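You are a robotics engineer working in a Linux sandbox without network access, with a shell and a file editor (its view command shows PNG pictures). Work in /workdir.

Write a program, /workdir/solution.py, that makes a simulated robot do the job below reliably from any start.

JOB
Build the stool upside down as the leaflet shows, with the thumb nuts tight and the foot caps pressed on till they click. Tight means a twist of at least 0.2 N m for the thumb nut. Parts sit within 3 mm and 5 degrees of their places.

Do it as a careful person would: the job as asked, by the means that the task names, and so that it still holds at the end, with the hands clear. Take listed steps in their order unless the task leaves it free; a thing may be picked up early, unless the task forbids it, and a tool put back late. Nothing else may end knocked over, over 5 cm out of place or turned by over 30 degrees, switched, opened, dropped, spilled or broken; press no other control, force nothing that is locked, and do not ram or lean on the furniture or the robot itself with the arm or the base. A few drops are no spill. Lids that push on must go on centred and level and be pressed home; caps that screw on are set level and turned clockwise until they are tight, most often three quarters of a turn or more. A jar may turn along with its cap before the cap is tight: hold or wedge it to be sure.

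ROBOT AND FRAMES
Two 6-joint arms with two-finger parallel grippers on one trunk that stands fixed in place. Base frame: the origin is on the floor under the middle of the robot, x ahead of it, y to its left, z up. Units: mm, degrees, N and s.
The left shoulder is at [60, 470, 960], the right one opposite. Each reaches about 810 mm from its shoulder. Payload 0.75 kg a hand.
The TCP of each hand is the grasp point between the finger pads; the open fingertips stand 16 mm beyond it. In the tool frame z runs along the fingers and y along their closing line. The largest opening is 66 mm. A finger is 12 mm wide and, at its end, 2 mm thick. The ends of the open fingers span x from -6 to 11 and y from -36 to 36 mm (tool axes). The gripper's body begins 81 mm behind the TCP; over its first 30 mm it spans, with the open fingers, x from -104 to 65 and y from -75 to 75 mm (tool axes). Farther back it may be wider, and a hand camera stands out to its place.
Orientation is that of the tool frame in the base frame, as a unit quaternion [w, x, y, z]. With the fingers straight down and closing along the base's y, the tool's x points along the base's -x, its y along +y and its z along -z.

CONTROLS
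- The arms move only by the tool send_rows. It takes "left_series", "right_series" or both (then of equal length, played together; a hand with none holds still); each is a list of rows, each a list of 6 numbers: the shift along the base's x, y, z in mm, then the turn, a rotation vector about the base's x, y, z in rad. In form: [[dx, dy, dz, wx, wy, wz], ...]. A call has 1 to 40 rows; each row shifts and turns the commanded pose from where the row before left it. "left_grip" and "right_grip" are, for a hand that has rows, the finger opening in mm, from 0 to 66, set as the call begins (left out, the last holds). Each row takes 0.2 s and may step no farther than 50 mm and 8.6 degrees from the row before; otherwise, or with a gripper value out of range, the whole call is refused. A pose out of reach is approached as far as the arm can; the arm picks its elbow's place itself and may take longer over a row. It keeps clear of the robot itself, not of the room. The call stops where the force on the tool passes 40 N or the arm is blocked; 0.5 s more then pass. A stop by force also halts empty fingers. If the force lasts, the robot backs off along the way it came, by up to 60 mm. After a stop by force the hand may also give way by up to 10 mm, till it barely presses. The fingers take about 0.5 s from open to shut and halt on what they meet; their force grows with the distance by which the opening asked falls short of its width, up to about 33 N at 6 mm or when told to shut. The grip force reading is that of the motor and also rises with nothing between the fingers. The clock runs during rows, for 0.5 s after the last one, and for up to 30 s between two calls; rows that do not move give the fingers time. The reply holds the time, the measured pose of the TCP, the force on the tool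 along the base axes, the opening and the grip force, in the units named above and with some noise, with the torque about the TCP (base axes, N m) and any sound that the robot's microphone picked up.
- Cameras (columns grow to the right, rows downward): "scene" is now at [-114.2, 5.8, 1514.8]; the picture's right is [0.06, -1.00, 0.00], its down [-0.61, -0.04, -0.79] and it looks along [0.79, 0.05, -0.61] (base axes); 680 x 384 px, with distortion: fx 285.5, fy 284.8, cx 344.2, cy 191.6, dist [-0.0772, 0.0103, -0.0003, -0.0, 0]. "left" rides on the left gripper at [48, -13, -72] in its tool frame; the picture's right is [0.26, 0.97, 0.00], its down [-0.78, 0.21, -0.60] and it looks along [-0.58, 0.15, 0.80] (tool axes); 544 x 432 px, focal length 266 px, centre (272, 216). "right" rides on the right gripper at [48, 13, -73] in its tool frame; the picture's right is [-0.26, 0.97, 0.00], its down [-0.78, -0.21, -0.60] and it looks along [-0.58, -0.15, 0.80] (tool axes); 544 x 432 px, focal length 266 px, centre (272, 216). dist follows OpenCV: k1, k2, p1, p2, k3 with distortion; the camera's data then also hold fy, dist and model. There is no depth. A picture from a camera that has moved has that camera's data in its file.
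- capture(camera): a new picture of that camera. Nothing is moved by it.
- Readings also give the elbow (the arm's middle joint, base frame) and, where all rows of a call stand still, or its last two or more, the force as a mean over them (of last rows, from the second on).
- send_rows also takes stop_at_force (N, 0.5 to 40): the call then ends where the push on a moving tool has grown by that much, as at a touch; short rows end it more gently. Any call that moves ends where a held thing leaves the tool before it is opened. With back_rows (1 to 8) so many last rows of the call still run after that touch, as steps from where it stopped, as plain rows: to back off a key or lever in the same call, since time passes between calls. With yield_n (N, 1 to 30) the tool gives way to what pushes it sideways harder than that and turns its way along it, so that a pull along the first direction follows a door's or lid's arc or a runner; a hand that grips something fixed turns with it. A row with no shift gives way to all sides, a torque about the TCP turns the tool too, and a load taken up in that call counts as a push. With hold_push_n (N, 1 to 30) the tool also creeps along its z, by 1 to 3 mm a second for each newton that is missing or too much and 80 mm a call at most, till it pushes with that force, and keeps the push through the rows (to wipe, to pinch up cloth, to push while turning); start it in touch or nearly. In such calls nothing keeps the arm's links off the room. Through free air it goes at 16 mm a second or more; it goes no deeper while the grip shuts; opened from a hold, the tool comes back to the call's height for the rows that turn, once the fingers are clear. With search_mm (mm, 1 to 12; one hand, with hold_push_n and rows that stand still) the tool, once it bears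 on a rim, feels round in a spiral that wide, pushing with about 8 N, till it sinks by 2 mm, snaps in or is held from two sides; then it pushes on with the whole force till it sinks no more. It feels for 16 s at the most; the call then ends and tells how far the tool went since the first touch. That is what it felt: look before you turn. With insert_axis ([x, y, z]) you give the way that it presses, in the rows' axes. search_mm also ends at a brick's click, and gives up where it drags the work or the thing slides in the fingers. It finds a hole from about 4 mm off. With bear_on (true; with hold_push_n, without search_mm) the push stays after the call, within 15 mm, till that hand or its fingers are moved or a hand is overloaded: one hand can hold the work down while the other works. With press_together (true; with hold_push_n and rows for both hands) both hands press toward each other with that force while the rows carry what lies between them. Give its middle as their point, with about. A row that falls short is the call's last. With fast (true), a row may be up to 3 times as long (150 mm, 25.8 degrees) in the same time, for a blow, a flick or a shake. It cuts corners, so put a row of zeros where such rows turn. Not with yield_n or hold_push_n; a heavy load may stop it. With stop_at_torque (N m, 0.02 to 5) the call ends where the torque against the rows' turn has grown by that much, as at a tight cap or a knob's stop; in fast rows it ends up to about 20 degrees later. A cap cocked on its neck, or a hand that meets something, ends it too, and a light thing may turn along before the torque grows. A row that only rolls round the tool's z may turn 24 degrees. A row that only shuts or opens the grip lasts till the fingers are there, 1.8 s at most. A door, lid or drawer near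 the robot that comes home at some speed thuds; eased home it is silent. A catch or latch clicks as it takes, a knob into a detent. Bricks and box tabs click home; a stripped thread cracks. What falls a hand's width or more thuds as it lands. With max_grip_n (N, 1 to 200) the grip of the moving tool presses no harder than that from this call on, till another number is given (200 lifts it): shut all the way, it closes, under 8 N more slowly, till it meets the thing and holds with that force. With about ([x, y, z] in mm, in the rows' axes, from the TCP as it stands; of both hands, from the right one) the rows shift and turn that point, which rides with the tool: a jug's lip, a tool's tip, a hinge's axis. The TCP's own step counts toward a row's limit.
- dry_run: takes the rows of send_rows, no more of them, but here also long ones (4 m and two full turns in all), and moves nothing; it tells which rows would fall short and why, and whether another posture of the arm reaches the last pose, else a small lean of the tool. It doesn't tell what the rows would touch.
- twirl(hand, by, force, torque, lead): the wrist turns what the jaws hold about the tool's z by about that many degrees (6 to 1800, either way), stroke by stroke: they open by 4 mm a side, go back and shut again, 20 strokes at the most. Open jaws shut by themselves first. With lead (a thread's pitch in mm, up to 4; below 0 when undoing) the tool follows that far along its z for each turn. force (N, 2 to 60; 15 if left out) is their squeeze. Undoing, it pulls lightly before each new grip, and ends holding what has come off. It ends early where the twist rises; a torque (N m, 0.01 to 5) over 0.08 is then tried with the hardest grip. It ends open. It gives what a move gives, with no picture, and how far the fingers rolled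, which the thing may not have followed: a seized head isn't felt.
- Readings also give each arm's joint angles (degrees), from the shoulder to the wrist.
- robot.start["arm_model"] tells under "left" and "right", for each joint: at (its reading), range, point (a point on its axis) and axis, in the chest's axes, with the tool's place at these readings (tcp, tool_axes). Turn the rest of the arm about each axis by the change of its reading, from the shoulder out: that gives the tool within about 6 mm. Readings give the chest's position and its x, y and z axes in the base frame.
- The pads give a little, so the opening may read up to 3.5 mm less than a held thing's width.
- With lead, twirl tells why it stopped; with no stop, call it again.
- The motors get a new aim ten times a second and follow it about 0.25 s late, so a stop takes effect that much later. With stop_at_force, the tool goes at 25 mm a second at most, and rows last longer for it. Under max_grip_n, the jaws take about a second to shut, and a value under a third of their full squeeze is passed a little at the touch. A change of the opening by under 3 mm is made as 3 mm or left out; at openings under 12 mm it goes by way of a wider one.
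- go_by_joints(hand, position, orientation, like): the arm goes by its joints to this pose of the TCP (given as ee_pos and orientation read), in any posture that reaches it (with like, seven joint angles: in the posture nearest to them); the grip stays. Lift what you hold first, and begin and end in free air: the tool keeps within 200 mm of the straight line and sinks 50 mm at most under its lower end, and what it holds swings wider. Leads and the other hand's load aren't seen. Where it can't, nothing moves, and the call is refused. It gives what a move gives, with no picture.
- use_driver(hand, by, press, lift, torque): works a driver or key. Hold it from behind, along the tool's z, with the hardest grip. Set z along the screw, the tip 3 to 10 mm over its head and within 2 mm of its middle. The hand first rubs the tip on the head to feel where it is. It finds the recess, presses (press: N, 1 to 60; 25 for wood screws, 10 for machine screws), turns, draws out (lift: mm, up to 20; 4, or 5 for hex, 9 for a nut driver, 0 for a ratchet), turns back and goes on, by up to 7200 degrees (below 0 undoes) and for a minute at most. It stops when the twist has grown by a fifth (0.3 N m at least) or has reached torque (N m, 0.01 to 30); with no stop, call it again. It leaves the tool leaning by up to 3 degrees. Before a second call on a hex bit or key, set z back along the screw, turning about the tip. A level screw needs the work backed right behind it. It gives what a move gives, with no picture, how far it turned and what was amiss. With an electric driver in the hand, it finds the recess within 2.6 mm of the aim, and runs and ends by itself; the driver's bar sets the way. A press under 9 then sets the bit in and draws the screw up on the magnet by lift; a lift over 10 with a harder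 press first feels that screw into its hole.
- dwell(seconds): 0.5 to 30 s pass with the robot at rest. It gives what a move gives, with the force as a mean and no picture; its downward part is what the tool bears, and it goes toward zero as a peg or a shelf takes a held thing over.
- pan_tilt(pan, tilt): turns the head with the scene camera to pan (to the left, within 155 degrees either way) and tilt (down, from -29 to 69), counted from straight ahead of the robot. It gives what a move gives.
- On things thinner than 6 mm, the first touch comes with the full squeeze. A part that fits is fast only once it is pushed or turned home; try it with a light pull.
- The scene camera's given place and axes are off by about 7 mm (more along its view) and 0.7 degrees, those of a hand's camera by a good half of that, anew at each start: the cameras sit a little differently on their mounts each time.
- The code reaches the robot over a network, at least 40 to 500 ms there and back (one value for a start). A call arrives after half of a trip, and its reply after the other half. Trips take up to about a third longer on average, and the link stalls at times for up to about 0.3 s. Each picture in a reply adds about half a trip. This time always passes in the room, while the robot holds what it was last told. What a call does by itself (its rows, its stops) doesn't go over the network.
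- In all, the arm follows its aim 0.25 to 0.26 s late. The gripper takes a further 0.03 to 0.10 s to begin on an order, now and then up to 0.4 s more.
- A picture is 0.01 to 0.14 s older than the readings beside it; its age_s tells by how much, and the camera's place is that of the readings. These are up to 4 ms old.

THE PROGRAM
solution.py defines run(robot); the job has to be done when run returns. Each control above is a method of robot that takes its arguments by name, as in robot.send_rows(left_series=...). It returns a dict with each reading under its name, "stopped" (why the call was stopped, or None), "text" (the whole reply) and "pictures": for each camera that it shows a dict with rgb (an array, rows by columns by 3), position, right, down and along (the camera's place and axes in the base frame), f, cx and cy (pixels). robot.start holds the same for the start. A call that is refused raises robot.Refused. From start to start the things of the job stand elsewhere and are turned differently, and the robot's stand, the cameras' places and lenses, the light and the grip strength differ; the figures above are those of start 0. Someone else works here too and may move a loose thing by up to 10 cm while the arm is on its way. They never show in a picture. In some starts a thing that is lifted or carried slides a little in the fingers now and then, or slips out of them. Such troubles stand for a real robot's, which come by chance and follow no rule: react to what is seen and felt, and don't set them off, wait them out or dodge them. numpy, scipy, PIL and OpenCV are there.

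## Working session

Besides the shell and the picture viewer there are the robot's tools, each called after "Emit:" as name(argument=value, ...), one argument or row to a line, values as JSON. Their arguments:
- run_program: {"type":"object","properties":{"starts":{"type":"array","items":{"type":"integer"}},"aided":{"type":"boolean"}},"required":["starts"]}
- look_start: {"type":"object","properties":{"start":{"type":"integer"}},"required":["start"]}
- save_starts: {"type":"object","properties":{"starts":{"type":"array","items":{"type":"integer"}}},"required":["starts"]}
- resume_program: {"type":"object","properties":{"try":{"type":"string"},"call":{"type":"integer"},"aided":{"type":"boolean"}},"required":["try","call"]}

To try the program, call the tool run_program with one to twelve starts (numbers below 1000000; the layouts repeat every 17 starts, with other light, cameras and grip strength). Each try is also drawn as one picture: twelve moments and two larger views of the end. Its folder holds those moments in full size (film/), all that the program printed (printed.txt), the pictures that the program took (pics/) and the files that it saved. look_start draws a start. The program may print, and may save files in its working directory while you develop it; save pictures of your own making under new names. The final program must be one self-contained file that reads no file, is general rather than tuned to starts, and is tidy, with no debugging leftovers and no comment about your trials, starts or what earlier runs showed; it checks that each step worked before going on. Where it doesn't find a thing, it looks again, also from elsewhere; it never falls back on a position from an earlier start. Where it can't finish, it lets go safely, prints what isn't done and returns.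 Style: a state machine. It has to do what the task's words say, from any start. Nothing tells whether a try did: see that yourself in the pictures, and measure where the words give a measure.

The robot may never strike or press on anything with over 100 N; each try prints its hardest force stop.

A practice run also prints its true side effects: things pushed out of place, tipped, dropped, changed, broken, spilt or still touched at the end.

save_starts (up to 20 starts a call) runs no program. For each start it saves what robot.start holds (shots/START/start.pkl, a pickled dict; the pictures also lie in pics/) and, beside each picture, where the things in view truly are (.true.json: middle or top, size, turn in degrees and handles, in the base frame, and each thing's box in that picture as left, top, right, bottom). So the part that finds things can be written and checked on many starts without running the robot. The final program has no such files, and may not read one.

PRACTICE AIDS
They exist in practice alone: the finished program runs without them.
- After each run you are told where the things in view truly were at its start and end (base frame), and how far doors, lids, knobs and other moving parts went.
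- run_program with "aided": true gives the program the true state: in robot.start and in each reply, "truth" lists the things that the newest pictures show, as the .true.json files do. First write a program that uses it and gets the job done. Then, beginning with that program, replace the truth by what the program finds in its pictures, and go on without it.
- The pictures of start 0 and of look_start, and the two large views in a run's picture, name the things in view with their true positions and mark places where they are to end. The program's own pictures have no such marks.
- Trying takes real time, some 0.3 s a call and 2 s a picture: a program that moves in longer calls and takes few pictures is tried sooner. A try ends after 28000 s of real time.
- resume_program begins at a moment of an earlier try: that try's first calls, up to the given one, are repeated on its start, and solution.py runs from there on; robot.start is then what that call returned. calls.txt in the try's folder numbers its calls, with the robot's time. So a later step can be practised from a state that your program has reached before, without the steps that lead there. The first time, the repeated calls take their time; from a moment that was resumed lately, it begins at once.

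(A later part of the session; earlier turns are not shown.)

```bash
cd /workdir; cat src/g_arm.py src/j_cell.py
```

```text
# ---------------------------------------------------------------- an arm with its hand and camera

GRIP = np.array([3.0, 0.0, 14.0])
FINGER_EDGES = [((8.13, 2.34, 16), (17.41, 22.43, -30), 0.5, 16), ((8, 0, 16.3), (-1, 0, 16.3), 0.85, 6),
                ((-1.79, 0, 16), (-25.75, 6.71, -50), 0.95, 20)]
FINGER_HULLS = [np.array([(8.2, 0, 16.3), (-1.9, 0, 16.3), (8.2, 2.3, 16.3), (-1.9, 2.3, 16.3), (-30, 7.9, -62), (-19, 34, -62),
                          (17.4, 22.4, -30), (21, 3.8, -21), (20, 8, -62), (20, 34, -62)]),
                np.array([(x, y, z) for x, z in ((20, -38), (26, -41), (30, -46), (32, -52), (29, -66), (0, -66)) for y in (7, 25)])]
OFFSETS, BASE, FLEX, WRIST, LOCAL = slice(0, 6), slice(6, 12), slice(12, 18), slice(18, 24), slice(24, 30)
LOCAL_SPREAD = spread(0.6, 0.12)
USUAL_LOADS = np.array([0, 6.5, 3.4, 0, 0.15, 0])
STIFFNESS = np.array([1.7, 3.0, 4.5, 1.0, 1.5, 0.5])
MOST_LAG = 6.3
SHIFT_GRID = np.array(list(itertools.product(range(-4, 5), repeat=3)))


def quaternion_pose(position, q):
    return Pose(Rotation.from_quat([q[1], q[2], q[3], q[0]]).as_matrix(), position)


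class Arm:
    """Knows where the hand truly is from the readings, and makes up for the friction of the joints."""

    def __init__(self, name, start, belief):
        self.name, self.side, self.belief = name, SIDES[name], belief
        self.shoulder = np.array([60.0, 470.0 * self.side, 960.0])
        self.signs = np.array([-self.side, 1, 1, -self.side, 1, -self.side])
        self.errors = np.zeros(30)
        belief.add(self, np.r_[1.8, 1.2, 1.2, 4, 3, 5, spread(2.5, 0.2, 0.01), 0, 0.15, 0.3, 1.5, 1.5, 0, spread(0.8, 0.2), LOCAL_SPREAD])
        self.q = None
        self.read(start)
        self.aim = self.q.copy()
        self.bias, self.ripple = np.zeros((2, 6))
        self.load, self.load_at, self.strength = 0.0, GRIP, 10.3
        picture = Picture(start["pictures"][name])
        self.cast = picture.cast
        self.given_mount = quaternion_pose(start[name + "_ee_pos"], start[name + "_orientation"]).inv * picture.given
        self.camera = Thing(self.given_mount, self)
        belief.add(self.camera, np.zeros(6))
        self.held, self.parked = None, False

    # readings

    def read(self, reply):
        told = np.array(reply[self.name + "_joint angles"])[[0, 1, 3, 4, 5, 6]] * self.signs
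        self.width, self.squeeze = reply[self.name + "_gripper_width"], reply[self.name + "_gripper_force"]
        self.force = np.array(reply[self.name + "_wrist_force"])
        self.note(quaternion_pose(reply[self.name + "_ee_pos"], reply[self.name + "_orientation"]), told, 0.04)

    def note(self, tool, told, sigma):
        """Takes the joint angles from a reading of the tool's pose and a coarser one of their own."""
        links = Links(self.shoulder, told)
        scale = 1 / spread(0.06, 0.035)
        rows = np.vstack([links.rates(links.tool.t) * scale[:, None], np.eye(6) / sigma])
        q = told + np.linalg.lstsq(rows, np.r_[tool.minus(links.tool) * scale, np.zeros(6)], rcond=None)[0]
        if self.q is not None:
            kept = math.exp(-np.linalg.norm((q - self.q) * (1, 1, 0.7, 0.5, 0.5, 0.3)) / 20)
            self.belief.fade(self.block[LOCAL], LOCAL_SPREAD, kept)
            self.errors[LOCAL] *= kept
        self.q = q
        self.correct(0)

    # the true pose

    def correct(self, change):
        if np.any(change) or np.isscalar(change):
            self.errors += change
            self.place = self.true_pose(self.q)

    def true_links(self, q):
        loads = Links(self.shoulder, q).loads() - USUAL_LOADS
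        return Links(self.shoulder, q + self.errors[OFFSETS] + self.errors[FLEX] * loads), loads

    def true_pose(self, q):
        base = Pose(None, self.shoulder).nudged(self.errors[BASE]) * Pose(None, -self.shoulder)
        return (base * self.true_links(q)[0].tool * Pose().nudged(self.errors[WRIST])).nudged(self.errors[LOCAL])

    def rates(self, point, size):
        links, loads = self.true_links(self.q)
        joints, lever = links.rates(point), point - self.place.t
        rates = np.zeros((6, size))
        rates[:, self.block] = np.c_[joints, carried(np.eye(3), point - self.shoulder), joints * loads,
                                     carried(self.place.r, lever), carried(np.eye(3), lever)]
        return rates

    def joints_for(self, tool, near):
        """The readings at which the tool truly has this pose."""
        offsets, goal = self.errors[OFFSETS], tool
        for _ in range(3):
            near = solve_joints(self.shoulder, goal, None if near is None else near + offsets) - offsets
            if not np.all((near > JOINT_LOW) & (near < JOINT_HIGH)):
                raise Upset("out of reach")
            goal = goal.nudged(tool.minus(self.true_pose(near)))
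        return near

    # the camera

    def finger_points(self):
        points, tangents = [], []
        for side, (a, b, share, count) in itertools.product((1, -1), FINGER_EDGES):
            a, b = ((np.array(p) + (0, self.width / 2, 0)) * (1, side, 1) for p in (a, b))
            points.append(a + (b - a) * np.linspace(0.06, share, count)[:, None])
            tangents.append(np.tile(unit(b - a), (count, 1)))
        return np.vstack(points), np.vstack(tangents)

    def find_mount(self, picture):
        """Finds where the camera sits on the hand from the outline of the fingers. Returns how well that fits."""
        points, tangents = self.finger_points()
        inner = np.c_[np.full(len(points), 5.0), np.sign(points[:, 1]) * (self.width / 2 + 4), np.minimum(points[:, 2], 10) - 3]

        def outline(mount):
            pixels = picture.project(points, mount)
            normals = unit((picture.project(points + 0.01 * tangents, mount) - pixels)[:, ::-1] * (1, -1))
            return pixels, normals * -np.sign(np.sum(normals * (picture.project(inner, mount) - pixels), 1))[:, None]

        pixels, normals = outline(self.given_mount)
        shown = picture.shows(pixels, 10)
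        shifts = np.array(list(itertools.product(np.arange(-14.0, 15), repeat=3)))
        tried = picture.project(points[shown] - shifts[:, None], self.given_mount)
        dark = cv2.GaussianBlur(picture.paint["dark"], (0, 0), 1.5)
        contrast = read_at(dark, tried - 2 * normals[shown]) - read_at(dark, tried + 2 * normals[shown])
        error = np.r_[shifts[np.argmax(np.clip(contrast, 0, 0.5).sum(1) - 0.01 * np.sum(shifts ** 2, 1))], 0, 0, 0]
        for reach in (7, 4, 2.5):
            pixels, normals = outline(self.given_mount.nudged(error))
            shift, weight = picture.seek(pixels, normals, np.ones(len(pixels), bool), "dark", reach)
            pixels = pixels + normals * shift[:, None]

            def misfit(e):
                off = np.sum((picture.project(points, self.given_mount.nudged(e)) - pixels) * normals, 1)
                return np.r_[off * np.sqrt(weight) * 8 / reach, e / spread(6.0, 0.3)]

            error = optimize.least_squares(misfit, error, loss="soft_l1", x_scale=spread(1.0, 0.3)).x
        self.camera.pose = self.given_mount.nudged(error)
        return np.mean((abs(shift) < 1) & (weight > 0.2))

    def develop(self, data):
        """A picture from the hand's camera, placed where it truly was taken and with the fingers masked."""
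        picture = Picture(data, self.cast)
        self.cast = picture.cast
        self.note(picture.given * self.given_mount.inv, self.q, 1.0)
        self.mask_fingers(picture, self.width)
        return picture

    def mask_fingers(self, picture, width):
        picture.pose = self.camera.place
        for hull, side in itertools.product(FINGER_HULLS, (1, -1)):
            picture.cover(picture.blocked, self.place((hull + (0, width / 2, 0)) * (1, side, 1)))

    # friction and strength

    def burden(self, q):
        links = Links(self.shoulder, q)
        return links.burden(self.load, links.tool(self.load_at))

    def pinned(self, q):
        """Whether the shoulder can only hold and lower its load in this posture, not raise it."""
        return self.burden(q) > self.strength

    def within_strength(self, path):
        """The path with the elbow doing the lifting wherever the shoulder cannot."""
        made = [self.q]
        for q in path:
            made.append(with_shoulder_at(self.shoulder, q, made[-1][1]) if q[1] < made[-1][1] and self.pinned(made[-1]) else q)
        return made[1:]

    def band(self, q):
        """For each joint, where it comes to rest relative to its aim: the middle and half the width."""
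        links = Links(self.shoulder, q)
        own = links.loads()[1]
        extra = links.moments(links.tool(self.load_at)) * self.load
        middle = np.array([0, 0.55 + 0.13 * own, 0.3, 0, 0, 0]) + extra / STIFFNESS + self.bias
        return middle, np.array([0.17, 0.3 + 0.125 * own, 0.4, 0.12, 0.2, 0.15]) + abs(extra) * (0, 0.125, 0.07, 0.1, 0.1, 0)

    def strain(self):
        """Where each joint stands relative to the middle of its band, and the band's half width."""
        middle, slack = self.band(self.q)
        return self.q - self.aim - middle - self.ripple, slack

    def at_rest(self, rest, slack):
        """The nearest place in its band at which each joint can stand."""
        return np.clip(rest, -slack, slack + (0, 9 * self.pinned(self.q), 0, 0, 0, 0))

    def pent_up(self, point):
        """How far this point would move if nothing held it."""
        rest, slack = self.strain()
        return Links(self.shoulder, self.q).rates(point)[:3] @ (self.at_rest(rest, slack) - rest)

    def aims_along(self, path):
        """Aims that take the joints through these angles."""
        rest, slack = self.strain()
        aims, before, push = [], self.q, -np.clip(rest / slack, -1, 1) * (abs(rest) < 1.5 * slack)
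        if self.pinned(self.q):
            push[1] = min(push[1], 0)
        for q in path:
            moved = abs(q - before) > 0.3 * np.minimum(slack, 0.5)
            push = np.where(moved, np.sign(q - before), push)
            before = np.where(moved, q, before)
            middle, slack = self.band(q)
            aims.append(q - middle + push * slack)
        return aims

    def shift_for(self, point, wanted, scale):
        """The plain shift of the command that comes nearest to the wanted move of a point, and the move it gives."""
        links = Links(self.shoulder, self.q)
        rates, to_joints = links.rates(point), np.linalg.inv(links.rates(links.tool.t))[:, :3]
        rest, slack = self.strain()
        rest, best = self.at_rest(rest, slack), wanted[:3]
        for step in (1.6, 0.5, 0.15):
            shifts = best + step * SHIFT_GRID
            turns = shifts @ to_joints.T
            moves = (self.at_rest(rest - turns, slack) - rest + turns) @ rates.T
            wound_up = beyond(self.q[1] - self.aim[1] - turns[:, 1], MOST_LAG, 0.1)
            k = np.argmin(np.sum(((moves - wanted) / scale) ** 2, 1) + 0.01 * np.sum(shifts ** 2, 1) + wound_up)
            best = shifts[k]
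        return best, moves[k]

    def learn(self, before, rate):
        """After a move through free air, a joint that was just moving stands at the edge of its band."""
        rest, slack = self.strain()
        moving = abs(self.q - before) > 0.25 * np.minimum(slack, 0.6)
        miss = rest - np.where(moving, -np.sign(self.q - before) * slack, self.at_rest(rest, slack))
        lasting = rate * np.clip(miss, -0.8, 0.8)
        self.bias += lasting
        self.ripple += miss - lasting

    def rows(self, aims):
        """The rows that lead the command through these aims, cut up where a step is too long."""
        rows = []
        for aim in aims:
            for count in itertools.count(1):
                poses = [Links(self.shoulder, self.aim + (aim - self.aim) * k / count).tool for k in range(count + 1)]
                steps = np.array([b.minus(a) for a, b in zip(poses, poses[1:])])
                if np.all(np.linalg.norm(steps[:, :3], axis=1) < 49) and np.all(np.linalg.norm(steps[:, 3:], axis=1) < 0.148):
                    break
            rows += steps.tolist()
            self.aim = aim
        return rows


# ---------------------------------------------------------------- moving and looking

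FINE = spread((0.4, 0.4, 1.5), 0.8)
CREEP = np.r_[0.4, 0.1, 0.4, np.radians([0.3, 1, 0.3])]


class Cell:
    """The robot, its moves and its pictures."""

    def __init__(self, robot):
        self.robot, self.world = robot, World()
        self.belief = self.world.belief
        self.arms = [Arm(name, robot.start, self.belief) for name in SIDES]
        self.head, self.heard = None, ""

    def take_in(self, reply):
        for arm in self.arms:
            arm.read(reply)
        self.heard += "".join(line for line in reply["text"].splitlines() if line.startswith("heard"))
        return reply

    def aim_anew(self, arm, q=None):
        """Sets the arm's command outright, by default so that it rests where it is."""
        q = arm.q if q is None else q
        arm.aim = q - arm.band(q)[0]
        tool = Links(arm.shoulder, arm.aim).tool
        x, y, z, w = Rotation.from_matrix(tool.r).as_quat().tolist()
        self.take_in(self.robot.go_by_joints(hand=arm.name, position=tool.t.tolist(), orientation=[w, x, y, z],
                                             like=np.insert(arm.aim * arm.signs, 2, 0).tolist()))

    def play(self, arm, rows, grip=None, **options):
        """Sends rows to one arm and returns the reply."""
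        if grip is not None:
            options[arm.name + "_grip"] = float(np.clip(grip, 0, 66))
        for first in range(0, len(rows), 40):
            reply = self.take_in(self.robot.send_rows(**{arm.name + "_series": rows[first:first + 40]}, **options))
            if reply["stopped"]:
                self.aim_anew(arm)
                break
        return reply

    def send(self, arm, aims, grip=None):
        """Leads the command through these aims."""
        stopped = self.play(arm, arm.rows(aims), grip)["stopped"]
        if stopped and "blocked" in stopped and arm.load > 3 and arm.burden(arm.q) > arm.strength - 0.8:
            arm.strength = min(arm.strength, arm.burden(arm.q) - 0.3)
        if stopped:
            raise Upset(stopped)

    def follow(self, arm, path, grip=None, free=True):
        """Takes the joints through these angles, one set for each row."""
        path = arm.within_strength(path)
        aims = arm.aims_along(path)
        before = ([arm.q] + path)[max(len(path) - 3, 0)]
        arm.ripple[:], arm.parked = 0, False
        self.send(arm, aims + aims[-1:], grip)
        dbg("  follow", arm.name[0], len(path), "miss", arm.q - path[-1], "F", arm.force)  #DBG
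        if free and abs(arm.q - path[-1]).max() > 4:
            self.aim_anew(arm)
            raise Upset("the arm was held up")
        if free:
            arm.learn(before + arm.q - path[-1] if len(path) > 1 else before, 0.25)

    def nudge(self, arm, shift, free=True):
        """Shifts the command without turning it, which the motors follow more finely."""
        before = arm.q
        aim = solve_joints(arm.shoulder, Links(arm.shoulder, arm.aim).tool.shifted(shift), arm.aim)
        if np.isnan(aim).any():
            raise Upset("out of reach")
        self.send(arm, [aim, aim])
        if free:
            arm.learn(before, 0.0)

    def line(self, arm, goal, step=20.0, grip=None, free=True):
        """Moves the tool straight to this pose, easing in at the end."""
        start, q, path = arm.place, arm.q, []
        twist = goal.minus(start)
        count = int(1.5 * max(np.linalg.norm(twist[:3]) / step, np.linalg.norm(twist[3:]) * 250 / step)) + 1
        for share in np.sin(np.arange(1, count + 1) / count * np.pi / 2):
            q = arm.joints_for(start.nudged(twist * share), q)
            path.append(q)
        self.follow(arm, path, grip, free)

    def travel(self, arm, goal, grip=None):
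        """Takes the tool to this pose round whatever is in the way, with the other arm parked."""
        for other in self.arms:
            if other is not arm:
                self.park(other)
        self._go(arm, goal, grip)

    def park(self, arm):
        if not arm.parked:
            self._go(arm, Pose(about(2, 20 * arm.side) @ DOWN, (300, 600 * arm.side, 1060)))
            arm.parked = True

    def _go(self, arm, goal, grip=None):
        held, beads = arm.held, hand_beads(arm, max(arm.width, grip or 0))
        upright = held.pose.r[:, 2] if held and held.kind is LEG and held.place.lean < 15 else None
        if held:
            beads = np.vstack([beads, thing_beads(held.kind, held.pose)])
        route = Route(Room.of(self.world), arm, arm.joints_for(goal, None), beads, upright)
        dbg("  route", arm.name[0], "to", goal.t, "q", route.q[-1].round(), "length %.0f least gap %.1f" % (route.steps.sum(), route.gaps.min()))  #DBG
        if route.gaps.min() < min(route.gaps[0], route.gaps[-1], 2) - 1:
            raise Upset("no free way")
        self.follow(arm, route.path(32 if upright is not None else 48), grip)

    def steer(self, arm, frame, move, tolerance, free=True):
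        """Makes a small move with a frame on the tool."""
        now = arm.place * frame
        shift, expected = arm.shift_for(now.t, move, tolerance)
        if not free or abs((expected - move) / tolerance).max() < 0.85:
            self.nudge(arm, shift, free)
            dbg("  nudge", D(move), "by", shift, "exp", D(expected), "got", D((arm.place * frame).minus(now)))  #DBG
        else:
            rates = arm.true_links(arm.q)[0].rates(now.t) / tolerance[:, None]
            turns = np.linalg.solve(rates.T @ rates + 0.5 * np.eye(6), rates.T @ (move / tolerance))
            if turns[1] < 0 and arm.pinned(arm.q):
                rates[:, 1] = 0
                turns = np.linalg.solve(rates.T @ rates + 0.5 * np.eye(6), rates.T @ (move / tolerance))
            self.follow(arm, [arm.q + turns])
            dbg("  joints", D(move), "got", D((arm.place * frame).minus(now)))  #DBG

    def settle(self, arm, frame, goal, tolerance, tries=5):
        """Brings a frame on the tool to its goal. Returns the miss, in tolerances."""
        for _ in range(tries):
            miss = goal.minus(arm.place * frame)
            if np.all(abs(miss) < tolerance):
                break
            self.steer(arm, frame, miss, tolerance)
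        return abs(goal.minus(arm.place * frame) / tolerance).max()

    def feel_in(self, arm, frame, goal):
        """Sinks the mouth of a hole over what is to go into it, whose top is at the goal. Tells whether it went in."""
        touches = 0
        for _ in range(32):
            now = arm.place * frame
            move = np.r_[goal.t - now.t, 0, 0, 0]
            height, pent = -move[2], arm.pent_up(now.t)[2]
            dbg("  feel", D(now.minus(goal)), "pent", arm.pent_up(now.t))  #DBG
            if height < -2.8:
                return True
            if pent < -1.5 and height < 1.2 or pent < -4:
                touches += 1
                move[2] = min(-3 - pent, 0)
                if touches > 3:
                    move[:2] += 0.4 * math.sqrt(touches - 3) * np.array([math.cos(2.4 * touches), math.sin(2.4 * touches)])
            elif np.linalg.norm(move[:2]) > 0.6 and height > 0:
                move[2] = -max(0.4 * (height - 1), 0.3)
            else:
                move[2] = -height - 4
            self.steer(arm, frame, move, FINE, free=False)
        return False

    def lower(self, arm, frame, goal, press=0.0):
        """Lowers a frame on the tool to its goal, or till so much of the way is pent up. Returns the height that is left."""
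        for _ in range(14):
            now = arm.place * frame
            move = np.r_[goal.t - now.t, 0, 0, 0]
            height, pent = -move[2], -arm.pent_up(now.t)[2]
            dbg("  lower", D(now.minus(goal)), "pent", arm.pent_up(now.t), "F", arm.force)  #DBG
            if pent > (press if height < 1.5 else press + 5) or height < (-2.5 if press else 0.8):
                break
            move[2] = -np.clip(max(height, 0) + 1.3 * press - pent, 1.5, 7)
            self.steer(arm, frame, move, FINE, free=False)
        return (arm.place * frame).t[2] - goal.t[2]

    def push(self, arm, point, force):
        """Presses straight down with a point of the tool, from where the arm stands."""
        arm.load, arm.load_at = -force, point
        middle, slack = arm.band(arm.q)
        arm.load = 0.0
        aim = arm.q - middle + slack * (0, 0.5, 0, 0, 0, 0)
        self.send(arm, [arm.aim + (aim - arm.aim) * share for share in (0.4, 0.7, 1, 1)])

    def grip(self, arm, width):
        self.send(arm, [arm.aim] * 3, width)

    def look(self, arm, reach=400.0):
        """Takes a picture with the hand's camera and learns from it. Returns the support of the things in it."""
        picture = arm.develop(self.robot.capture(camera=arm.name)["pictures"][arm.name])
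        before = arm.place, arm.held and arm.held.pose  #DBG
        if arm.held:
            self.belief.loosen(arm.held, CREEP, GRIP)
        support = self.world.study(picture, arm.camera, reach)
        dbg("  look", arm.name[0], D(arm.place.minus(before[0])), " ".join("%s %.2f" % (t.kind.name[:4], s) for t, s in support.items()), *(("| held", support.get(arm.held), D(arm.held.pose.minus(before[1]))) if arm.held else ()))  #DBG
        dbg_look(self, picture, list(support), support)  #DBG
        return support

    def overlook(self):
        """Takes a picture of the whole table with the head's camera and learns from it."""
        if self.head is None:
            self.take_in(self.robot.pan_tilt(pan=0, tilt=52))
        picture = Picture(self.robot.capture(camera="scene")["pictures"]["scene"])
        if self.head is None:
            self.head = Thing(picture.given)
            self.belief.add(self.head, spread(5, 0.5))
            self.world.chart(picture)
        picture.pose = self.head.place
        for arm in self.arms:
            links = arm.true_links(arm.q)[0]
            block = grid(*[(-1, 1)] * 3)
            for ends, radius in (((links.shoulder, links.elbow), 55), ((links.elbow, links.wrist), 45)):
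                picture.cover(picture.blocked, np.vstack([end + radius * block for end in ends]))
            picture.cover(picture.blocked, arm.place(np.vstack([grid((-104, 65), (-75, 75), (-200, -80)), grid([3], (-40, 40), [16])])))
        support = self.world.study(picture, self.head, 1500)
        dbg("  overlook", " ".join("%s %.2f" % (t.kind.name[:4], s) for t, s in support.items()))  #DBG
        dbg_look(self, picture, list(support), support)  #DBG
        return picture
```

```bash
cd /workdir; cat src/k_plan.py src/i_room.py
```

```text
# ---------------------------------------------------------------- choosing grasps and moves

class Handling:
    """How a kind of thing is gripped: at what height and width, how many ways round, and how far the hand may lean."""

    def __init__(self, height, width, opening, turns, most_tilt, ease, entry=0.0, weight=0.0, centre=(0, 0, 0), standoff=45.0,
                 offsets=(0,), watched=(), play=(5, 5)):
        self.width, self.opening, self.ease, self.entry, self.standoff = width, opening, ease, entry, standoff
        self.weight, self.centre, self.play = weight, centre, play
        self.watched = np.reshape(watched, (-1, 3))
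        self.yaws = np.arange(turns) * (360 // turns)
        self.tilts, self.offsets = grid(range(-most_tilt, most_tilt + 1, 5), offsets).T
        leaning = Pose(about(1, self.tilts) @ DOWN, self.offsets[:, None] * X + height * Z) * Pose(None, -GRIP)
        self.grasps = Pose(about(2, self.yaws)[:, None]) * leaning


HANDLING = {
    SEAT: Handling(0, 5.3, 24, 24, 40, 20),
    LEG: Handling(130, 16, 45, 4, 70, 30, entry=20, weight=6.5, centre=(22, 22, 30), standoff=75, play=(48, 4),
                  watched=[(0, 0, 8), (40, 0, 16), (0, 40, 16), (85, 0, 16), (0, 85, 16), PLATE_HOLE]),
    STRAP: Handling(3, 23.5, 40, 2, 50, 22, entry=17, weight=1.5, offsets=(-28, -14, 0, 14, 28), play=(4, 24),
                    watched=[(-70, 0, 5), (70, 0, 5)]),
    WASHER: Handling(1, 18.6, 32, 24, 50, 18, entry=12),
    NUT: Handling(11, 25.1, 38, 24, 45, 18, entry=10),
    CAP: Handling(15, 21.3, 36, 4, 50, 22, entry=18)}
RELAY_COST, WORST_COST, NUT_REACH = 4.0, 60.0, 655.0
STUDS = np.c_[CORNERS * STUD_AT, np.full(4, 33.0)]


class Move:
    """One arm takes a thing with this grasp and leaves it at the goal."""

    def __init__(self, cost, arm, thing, grasp, goal, turn=0):
        self.cost, self.arm, self.thing, self.grasp, self.goal, self.turn = cost, arm, thing, grasp, goal, turn
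        self.slot = None


class Ratings:
    """The cost of each grasp at a place, the shoulder's angle in it, and the least angle to which the shoulder can lift from there."""

    def __init__(self, cost, angle, least):
        self.cost, self.angle, self.least = cost, angle, least

    def then(self, later, kind):
        """The cost of each way to take a thing here and leave it at the later place."""
        yaws = HANDLING[kind].yaws
        barred = np.where((yaws - yaws[:, None]) % (kind.period or 1), np.inf, 0)
        costs = self.cost[..., :, None, :] + later.cost[..., None, :, :] + barred[..., None]
        return np.where(later.angle[..., None, :, :] < self.least[..., :, None, :], np.inf, costs)


def cheapest(options):
    return min(options, key=lambda option: option.cost)


class Planner:
    """Rates grasps by posture and room, and puts moves together from them."""

    def __init__(self, world, arms, start):
        self.world, self.arms, self.shunned = world, arms, []
        self.handicaps = {(arm, kind): self._handicap(arm, kind, start["pictures"][arm.name]) for arm in arms for kind in HANDLING}

    @staticmethod
    def _handicap(arm, kind, data):
        """The cost of each grasp wherever the thing is: how near the hand comes to it, and how little the camera sees of it."""
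        handling = HANDLING[kind]
        cost = 0.15 * (handling.offsets / 14) ** 2 + beyond(-handling.tilts, 10, 45) + np.zeros((len(handling.yaws), 1))
        if kind is LEG:
            beads = hand_beads(arm, handling.opening)
            cost += Room([(kind, Pose())]).crowding(handling.grasps(beads[:, :3]), beads[:, 3])
        if len(handling.watched):
            picture = Picture(data)
            arm.mask_fingers(picture, handling.width)
            cost += 2.5 * (1 - picture.shows(picture.project(arm.place(handling.grasps.inv(handling.watched)))).mean(-1))
        return cost

    def ratings(self, arm, kind, place, room=None, flat=False):
        """The cost of each grasp on a thing at this place, or at each of these places."""
        handling = HANDLING[kind]
        tools = Pose(place.r[..., None, None, :, :], place.t[..., None, None, :]) * handling.grasps
        lean = 180 - tools.lean
        cost = self.handicaps[arm, kind] + (lean / handling.ease) ** 2 + (flat and kind is WASHER) * beyond(lean, 15, 5)
        for tool in self.shunned:
            cost = cost + 2.5 * (np.linalg.norm(tools.t - tool.t, axis=-1) < 15) * (np.linalg.norm(tools.r - tool.r, axis=(-2, -1)) < 0.5)
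        rise = 4 + (kind is WASHER) * 5 * np.sin(np.radians(lean))[..., None]
        poses = tools.shifted(rise * Z), tools.shifted((handling.entry + 28) * Z), tools * Pose(None, -handling.standoff * Z)
        q = np.stack([solve_joints(arm.shoulder, pose) for pose in poses]) - arm.errors[OFFSETS] * (0, 0, 0, 1, 1, 1)
        cost = cost + (awkwardness(q) if room is None else room.rate(arm, q, hand_beads(arm, handling.opening))).max(0)
        pinned = Links(arm.shoulder, q[0]).burden(handling.weight, place(handling.centre)[..., None, None, :]) > arm.strength - 0.15
        return Ratings(cost + 0.7 * pinned, q[:2, ..., 1].min(0), np.where(pinned, q[0, ..., 1] + 1.5, -np.inf))

    def _move(self, arm, thing, goal, first, second):
        handling, costs = HANDLING[thing.kind], first.then(second, thing.kind)
        i, j, style = np.unravel_index(np.argmin(costs), costs.shape)
        cost = min(costs[i, j, style], 1e3) + np.linalg.norm(goal.t - thing.place.t) / 400
        turned = handling.yaws[j] - handling.yaws[i]
        return Move(cost, arm, thing, handling.grasps[i, style], goal * Pose(about(2, turned)), turned)

    def _takes(self, thing):
        return self._both(thing, thing.place, self.world.lies_flat(thing))

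    def _both(self, thing, place, flat=False):
        room = Room.of(self.world, thing)
        return {arm: self.ratings(arm, thing.kind, place, room, flat) for arm in self.arms}

    def next_move(self, things, slots):
        """Shares the things out among the slots and returns the move to make first: into a slot, or to a spot on the way."""
        kind, seat = things[0].kind, self.world.seat.place
        takes = {thing: self._takes(thing) for thing in things}
        leaves = {(thing, slot): self._both(thing, seat * slot.pose) for thing in things for slot in slots}
        direct = [[cheapest(self._move(arm, thing, seat * slot.pose, takes[thing][arm], leaves[thing, slot][arm]) for arm in self.arms)
                   for slot in slots] for thing in things]
        apart = [[sum(min(ratings.cost.min() for ratings in end.values()) for end in (takes[thing], leaves[thing, slot]))
                  + np.linalg.norm(thing.place.t - seat(slot.pose.t)) / 100 + RELAY_COST for slot in slots] for thing in things]
        costs = np.minimum([[move.cost for move in row] for row in direct], apart)
        pairs = zip(*optimize.linear_sum_assignment(costs))
        i, j = min(pairs, key=lambda pair: costs[pair] - seat(slots[pair[1]].pose.t)[0] / (10 if kind is LEG else 100))
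        move = direct[i][j]
        move.slot = slots[j]
        dbg("  direct", kind.name, things[i].place.t, "->", move.goal.t, move.arm.name, "%.1f" % move.cost, "apart %.1f" % apart[i][j])  #DBG
        if move.cost < apart[i][j] - np.linalg.norm(move.goal.t - things[i].place.t) / 100 + 2:
            return move
        return cheapest([move, self.to_spot(things[i], leaves[things[i], slots[j]])])

    def _spots(self, thing, keep_out):
        """Free places on the table and the seat, with the thing turned in several ways."""
        world, kind, room = self.world, thing.kind, Room.of(self.world, thing)
        points = grid(range(250, 720, 30), range(-570, 571, 30), [world.table.place.t[2]])
        points = np.array([p for p in points if not world.over_seat(p) and world.inside_table(p) > 25 + kind.radius]).reshape(-1, 3)
        if keep_out is not None:
            points = points[[not keep_out(p, kind.radius + 10) for p in points]]
        elif kind is not LEG:
            marks = [mark for mark in range(-120, 121, 20) if abs(mark) + kind.radius < SEAT_HALF]
            points = np.vstack([points, world.seat.place(grid(marks, marks, [SEAT_TOP]))])
        yaws = world.seat.place.yaw + np.arange(0, kind.period or 1, 30)
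        middles = Pose(np.tile(about(2, yaws), (len(points), 1, 1)), np.repeat(points, len(yaws), 0))
        halves = np.ptp(kind.corners, axis=0)[:2] / 2 + 11
        footprint = grid(*(np.linspace(-half, half, int(half / 5) + 2) for half in halves), [4])
        return middles[room.gaps(middles(footprint)).min(1) > 3.5] * Pose(None, -kind.middle * (1, 1, 0))

    def to_spot(self, thing, leaves=None, keep_out=None):
        """The move to the free spot from which the thing is best taken on."""
        kind, takes = thing.kind, self._takes(thing)

        def onward(there):
            anywhere = np.min([ratings.cost.min((-2, -1)) for ratings in there.values()], 0)
            if leaves is None:
                return anywhere
            directly = np.min([there[arm].then(leaves[arm], kind).min((-3, -2, -1)) for arm in self.arms], 0)
            return np.minimum(directly, anywhere + min(ratings.cost.min() for ratings in leaves.values()) + 4 * RELAY_COST)

        spots = self._spots(thing, keep_out)
        there = {arm: self.ratings(arm, kind, spots, None, True) for arm in self.arms}
        rough = np.min([takes[arm].then(there[arm], kind).min((-3, -2, -1)) for arm in self.arms], 0) + onward(there)
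        rough += np.linalg.norm(spots.t - thing.place.t, axis=1) / 400
        best = Move(np.inf, None, thing, None, None)
        for k in np.argsort(rough)[:40]:
            if rough[k] + RELAY_COST + 0.5 > best.cost:
                break
            there = self._both(thing, spots[k], True)
            move = cheapest(self._move(arm, thing, spots[k], takes[arm], there[arm]) for arm in self.arms)
            move.cost += onward(there) + RELAY_COST
            best = cheapest([best, move])
        return best

    def put_away(self, arm):
        """The move that leaves what the arm holds on a free spot."""
        thing = arm.held
        spots = self._spots(thing, None)
        q = solve_joints(arm.shoulder, spots.shifted(7 * Z) * thing.pose.inv)
        costs = Room.of(self.world).rate(arm, q, hand_beads(arm, HANDLING[thing.kind].opening))
        costs += np.minimum(self.ratings(arm, thing.kind, spots, None, True).cost.min((-2, -1)), 20) / 2
        costs += np.linalg.norm(spots.t - thing.place.t, axis=1) / 30 + abs(wrap(spots.yaw - thing.place.yaw)) / 30
        costs += 100 * (arm.pinned(arm.q) & (q[:, 1] < arm.q[1] + arm.errors[OFFSETS][1] - 1))
        return Move(costs.min(), arm, thing, thing.pose.inv, spots[np.argmin(costs)])

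    def shun(self, move, at_start):
        """Makes the grasp of a move that went wrong dearer, where the thing was taken or where it was to go."""
        if move and move.grasp and (at_start or move.goal):
            self.shunned.append((move.thing.place if at_start else move.goal) * move.grasp)

    def stud_reach(self, shifts):
        """How far the worst stud is from its nearer shoulder, after each of these shifts of the seat."""
        studs = self.world.seat.place(STUDS) + np.asarray(shifts)[..., None, :]
        return np.min([np.linalg.norm((studs - arm.shoulder)[..., :2], axis=-1) for arm in self.arms], 0).max(-1)

    def swept_gap(self, points, shifts):
        """How near the seat's rim comes to these points along each of these shifts."""
        ways = np.linspace(0.2, 1, 5)[:, None, None] * np.asarray(shifts)[..., None, None, :]
        return np.min(abs(self.world.seat.place.inv(points - ways)[..., :2]).max(-1), (-2, -1)) - SEAT_HALF

    def seat_shift(self):
        """The shift that brings all studs within reach, and the things that stand in its way."""
        world, shifts = self.world, grid(range(-200, 1, 10), range(-120, 121, 10), [0])
        front = world.seat.place(grid((-150, 150), (-150, 150), [0])) + shifts[:, None]
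        overhang = np.array([-min(world.inside_table(corner) for corner in corners) for corners in front])
        cost = np.linalg.norm(shifts, axis=1) / 40 + beyond(self.stud_reach(shifts), NUT_REACH - 10, 5)
        cost += beyond(overhang, 10, 20) + beyond(-front[..., 0].min(1), -255, 10)
        in_the_way = {}
        for thing in world.things:
            if thing.bearer is world.table and thing is not world.seat:
                beads = thing_beads(thing.kind, thing.place)
                beads = beads[beads[:, 2] - beads[:, 3] < world.table.place.t[2] + SEAT_TOP + 5]
                gap = self.swept_gap(beads[:, :3], shifts) - beads[:, 3].max()
                want = min(16, self.swept_gap(beads[:, :3], np.zeros(3)) - beads[:, 3].max() - 2)
                if thing.kind in (LEG, NUT, CAP):
                    in_the_way[thing] = gap < want
                    cost += 1.5 * (gap < want)
                else:
                    cost += beyond(-gap, -want, 3)
        best = np.argmin(cost)
        return shifts[best], [thing for thing, hit in in_the_way.items() if hit[best]]

    def pinch(self, point):
        """The arm and the grasp with which the fingertips best reach this point, all in the seat's frame."""
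        seat, options = self.world.seat, []
        for arm in self.arms:
            costs = self.ratings(arm, SEAT, seat.place * Pose(None, point), Room.of(self.world)).cost
            grasp = Pose(None, point) * HANDLING[SEAT].grasps[np.unravel_index(np.argmin(costs), costs.shape)]
            options.append(Move(costs.min(), arm, seat, grasp, None))
        return cheapest(options)

    def strokes(self, nut):
        """The arm, the tool's pose in mid stroke and the stroke's angle with which the nut is best turned."""
        tilts, bearings = np.vstack([(0, 0), grid((5, 10, 14, 18, 21), range(0, 360, 20))]).T
        leans = about(2, bearings) @ about(1, tilts) @ about(2, -bearings) @ DOWN
        rolled = Pose(leans[:, None] @ about(2, np.arange(0, 360, 10)), nut.place((0, 0, 11))) * Pose(None, -GRIP * Z)
        room, best = Room.of(self.world, nut), (np.inf, None, None, 0)
        for arm in self.arms:
            beads = hand_beads(arm, HANDLING[NUT].opening)
            low, high, back = (room.rate(arm, solve_joints(arm.shoulder, pose) - arm.errors[OFFSETS] * (0, 0, 0, 1, 1, 1), beads)
                               for pose in (rolled.shifted(-5 * Z), rolled, rolled * Pose(None, -45 * Z)))
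            for count in (5, 7, 9, 11, 13):
                angle = 10 * (count - 1)
                costs = np.maximum(ndimage.maximum_filter1d(np.minimum(np.maximum(low, high), 1e3), count, 1, mode="wrap"), back)
                costs += (tilts[:, None] / 14) ** 2 + 250 / angle
                index = np.unravel_index(np.argmin(costs), costs.shape)
                best = min(best, (costs[index], arm, rolled[index], angle), key=lambda option: option[0])
        dbg("  strokes", "%.1f" % best[0], best[1].name, "tilt %.0f" % (180 - best[2].lean), best[3])  #DBG
        return best[1:]

    def view(self, point, shunned=()):
        """An arm and a pose of its tool from which its camera sees this point, away from the places that are shunned."""
        yaws, tilts, ranges = grid(range(0, 360, 30), range(-45, 46, 15), (170, 240, 320)).T
        ahead = ranges[:, None] * (-0.24, 0, 0.97) + (48, 0, -72)
        tools = Pose(about(2, yaws) @ about(1, tilts) @ DOWN, point) * Pose(None, -ahead)
        eyes, room = tools((48, 0, -72)), Room.of(self.world)
        sight_lines = point + unit(eyes - point)[:, None] * np.arange(30, 260, 8)[:, None]
        cost = ranges / 100 + beyond(-unit(eyes - point)[:, 2], -0.9, 0.15) + 6 * (room.gaps(sight_lines).min(1) < 5)
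        cost += sum(4.0 * (np.linalg.norm(eyes - eye, axis=1) < 90) for eye in shunned)
        options = []
        for arm in self.arms:
            costs = cost + room.rate(arm, solve_joints(arm.shoulder, tools), hand_beads(arm, 66) + (0, 0, 0, 12)) + 1.5 * arm.parked
            options.append(Move(costs.min(), arm, None, None, tools[np.argmin(costs)]))
        return cheapest(options)


# ---------------------------------------------------------------- keeping clear

ROBOT = Kind("robot", 0, [(-400, 190, -700, 700, 0, 835), (-60, 135, 400, 540, 835, 1020), (-60, 135, -540, -400, 835, 1020)])
BODY_BEADS = [*((0, y, -97, 19) for y in np.linspace(-58, 58, 7)), (-80, 0, -118, 31), (-42, 0, -120, 26), (35, 0, -103, 22),
              (0, 0, -135, 38), (0, 0, -170, 36), (0, 0, -200, 38)]
FOREARM_SHARES, FOREARM_RADIUS = np.linspace(0.12, 0.85, 7), 30.0
DETOURS = grid((0, 60, 130, 220), (-90, 0, 90), (0, 40, 90, 150, 220))


def hand_beads(arm, width):
    """Spheres (x, y, z, radius) that fill the hand, in the tool's frame."""
    beads = [*BODY_BEADS, (48, -13 * arm.side, -83, 17)]
    for depth, side in itertools.product((1.3, 4.5, 9, 15, 22, 31, 42, 55, 70), (1, -1)):
        radius = 1.15 + 0.17 * depth
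        for x in np.linspace(-1.9 - 0.363 * depth + radius, 8.2 + 0.2 * depth - radius, 3):
            beads.append((x, side * (width / 2 + 0.1 * depth + radius), 16.3 - depth, radius))
    return np.array(beads)


def thing_beads(kind, pose):
    """Spheres that fill a thing at this pose."""
    beads = []
    for box in kind.boxes:
        radius = np.ptp(box, axis=1).min() / 2
        axes = [np.linspace(low + radius, high - radius, math.ceil((high - low - 2 * radius) / 20) + 1) for low, high in box]
        beads += [(*point, radius) for point in pose(grid(*axes))]
    return np.array(beads)


def awkwardness(q):
    """The cost of a posture: stretched out, with the wrist straight, or near a joint's end."""
    cost = beyond(-q[..., 2], -50, 12) + beyond(-q[..., 2], -28, 1.5) + beyond(-q[..., 4], -35, 7) + beyond(abs(q[..., 3]), 70, 30)
    cost += np.sum(beyond(q, JOINT_HIGH - 16, 4) + beyond(-q, -JOINT_LOW - 16, 4), -1)
    return np.where(np.isnan(cost), np.inf, cost)


class Room:
    """What stands in the way of an arm."""

    def __init__(self, solids, floor=-np.inf):
        self.solids, self.floor = solids, floor

    @staticmethod
    def of(world, without=None):
        standing = [(t.kind, t.place) for t in world.things if t is not without and not isinstance(t.bearer, Arm)]
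        return Room([(ROBOT, Pose()), *standing], world.table.place.t[2])

    def gaps(self, points):
        """How far each point is from the nearest thing, 100 mm at most."""
        flat = points.reshape(-1, 3)
        gaps = np.minimum(flat[:, 2] - self.floor, 100)
        for kind, place in self.solids:
            corners = place(kind.corners)
            near = np.arange(len(flat))
            for axis in (2, 1, 0):
                values = flat[near, axis]
                near = near[(values > corners[:, axis].min() - 70) & (values < corners[:, axis].max() + 70)]
            local = place.inv(flat[near])[:, None]
            out = np.maximum(kind.boxes[..., 0] - local, local - kind.boxes[..., 1])
            gaps[near] = np.minimum(gaps[near], np.min(np.linalg.norm(np.maximum(out, 0), axis=2) + np.minimum(out.max(2), 0), 1))
        return gaps.reshape(points.shape[:-1])

    def crowding(self, points, radii):
        """The cost of spheres lying nearer to things than is safe; the larger ones need more room."""
        want = 1.2 + 0.45 * radii
        short = np.max(1 - (self.gaps(points) - radii) / want, -1)
        return beyond(short, 0, 0.35) + beyond(short, 0.85, 0.05)

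    def rate(self, arm, q, beads):
        """The cost of each posture, with the hand and the forearm among the things."""
        cost = awkwardness(q)
        fair = cost < 25
        cost[fair] += self.crowding(*arm_beads(arm, q[fair], beads))
        return cost


def arm_beads(arm, q, beads):
    """The centres and radii of the spheres of the hand and the forearm."""
    links = Links(arm.shoulder, q)
    forearm = links.wrist[..., None, :] + FOREARM_SHARES[:, None] * (links.elbow - links.wrist)[..., None, :]
    return np.concatenate([links.tool(beads[:, :3]), forearm], -2), np.r_[beads[:, 3], np.full(len(FOREARM_SHARES), FOREARM_RADIUS)]


class Route:
    """A way for an arm from where it is to a posture, by two points at most that are raised or drawn in."""

    def __init__(self, room, arm, goal, beads, upright=None):
        self.room, self.arm, self.beads, self.upright = room, arm, beads, upright
        start, goal = arm.q + arm.errors[OFFSETS], goal + arm.errors[OFFSETS]
        lowest = start[1] if arm.pinned(start) else -np.inf
        highest = max(goal[1], lowest) if arm.pinned(goal) else np.inf
        outs, ins = self._detours(start, lowest, highest), self._detours(goal, lowest, highest)
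        leaving, arriving = self._cost(self._between(start, outs, 9)), self._cost(self._between(ins, goal, 9))
        tips = [Links(arm.shoulder, q).tool.t for q in (outs, ins)]
        least = leaving[:, None] + arriving + np.linalg.norm(tips[0][:, None] - tips[1], axis=2)
        best, corners = np.inf, (start, goal)
        for i, j in np.transpose(np.unravel_index(np.argsort(least, axis=None)[:400], least.shape)):
            if least[i, j] > 0.8 * best:
                break
            cost = leaving[i] + arriving[j] + self._cost(self._between(outs[i], ins[j], self._count(outs[i], ins[j], 3.0)))
            if cost < best:
                best, corners = cost, (start, outs[i], ins[j], goal)
        path = np.vstack([self._between(a, b, self._count(a, b, 1.0)) for a, b in zip(corners, corners[1:])])
        self.q = np.array(arm.within_strength(path - arm.errors[OFFSETS])) + arm.errors[OFFSETS]
        self.steps, self.gaps = self._measure(self.q)

    def _detours(self, q, lowest, highest):
        shoulder = self.arm.shoulder
        tool = Links(shoulder, q).tool
        shifts = DETOURS[1:] @ about(2, heading(shoulder - tool.t)).T
        found = solve_joints(shoulder, Pose(np.tile(tool.r, (len(shifts), 1, 1)), tool.t + shifts), q)
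        found = with_shoulder_at(shoulder, found, np.clip(found[:, 1], lowest, highest))
        found = found[awkwardness(found) < 12 + awkwardness(q)]
        return np.vstack([q, found[np.unique((found / 2).round(), axis=0, return_index=True)[1]]])

    @staticmethod
    def _count(a, b, degrees):
        return int(np.max(abs(b - a) * (1, 1, 1, 0.5, 0.5, 0.3)) / degrees) + 3

    def _between(self, a, b, count):
        """Postures from a to b, with the wrist turned so that what has to stay upright does."""
        q = a[..., None, :] + np.linspace(0, 1, count)[:, None] * (b - a)[..., None, :]
        if self.upright is None:
            return q
        links = Links(self.arm.shoulder, q)
        up = links.tool.r @ self.upright
        righting = unit(np.cross(up, Z)) * np.arccos(np.minimum(up[..., 2:], 1))
        r = turn(righting.reshape(-1, 3)).reshape(links.tool.r.shape) @ links.tool.r
        righted = solve_joints(self.arm.shoulder, Pose(r, links.wrist + HAND * r[..., 2]), q)
        return np.where(np.isnan(righted), q, righted)

    def _measure(self, q):
        points, radii = arm_beads(self.arm, q, self.beads)
        return np.linalg.norm(np.diff(points, axis=-3), axis=-1).max(-1), np.min(self.room.gaps(points) - radii, -1)

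    def _cost(self, q):
        steps, gaps = self._measure(q)
        danger = beyond(-gaps, -30, 10) + 8 * beyond(-gaps, -10, 3) + 0.2 * awkwardness(q)
        beyond_strength = np.maximum(-np.diff(q[..., 1]), 0) * self.arm.pinned(q[..., 1:, :])
        return np.sum(steps * (1 + (danger[..., 1:] + danger[..., :-1]) / 2) + 2000 * beyond_strength, -1)

    def path(self, fastest):
        """The joint readings for each row: slow near things and at both ends."""
        way = np.r_[0, np.cumsum(self.steps)]
        speed = np.clip(10 + 0.9 * ndimage.minimum_filter1d(self.gaps, 9), 12, fastest)
        speed = np.minimum(speed, 5 + np.sqrt(22 * np.minimum(way, way[-1] - way)))
        times = np.r_[0, np.cumsum(2 * self.steps / (speed[1:] + speed[:-1]))]
        marks = np.linspace(0, times[-1], int(times[-1]) + 2)[1:]
        return list(np.transpose([np.interp(marks, times, angles) for angles in self.q.T]) - self.arm.errors[OFFSETS])
```

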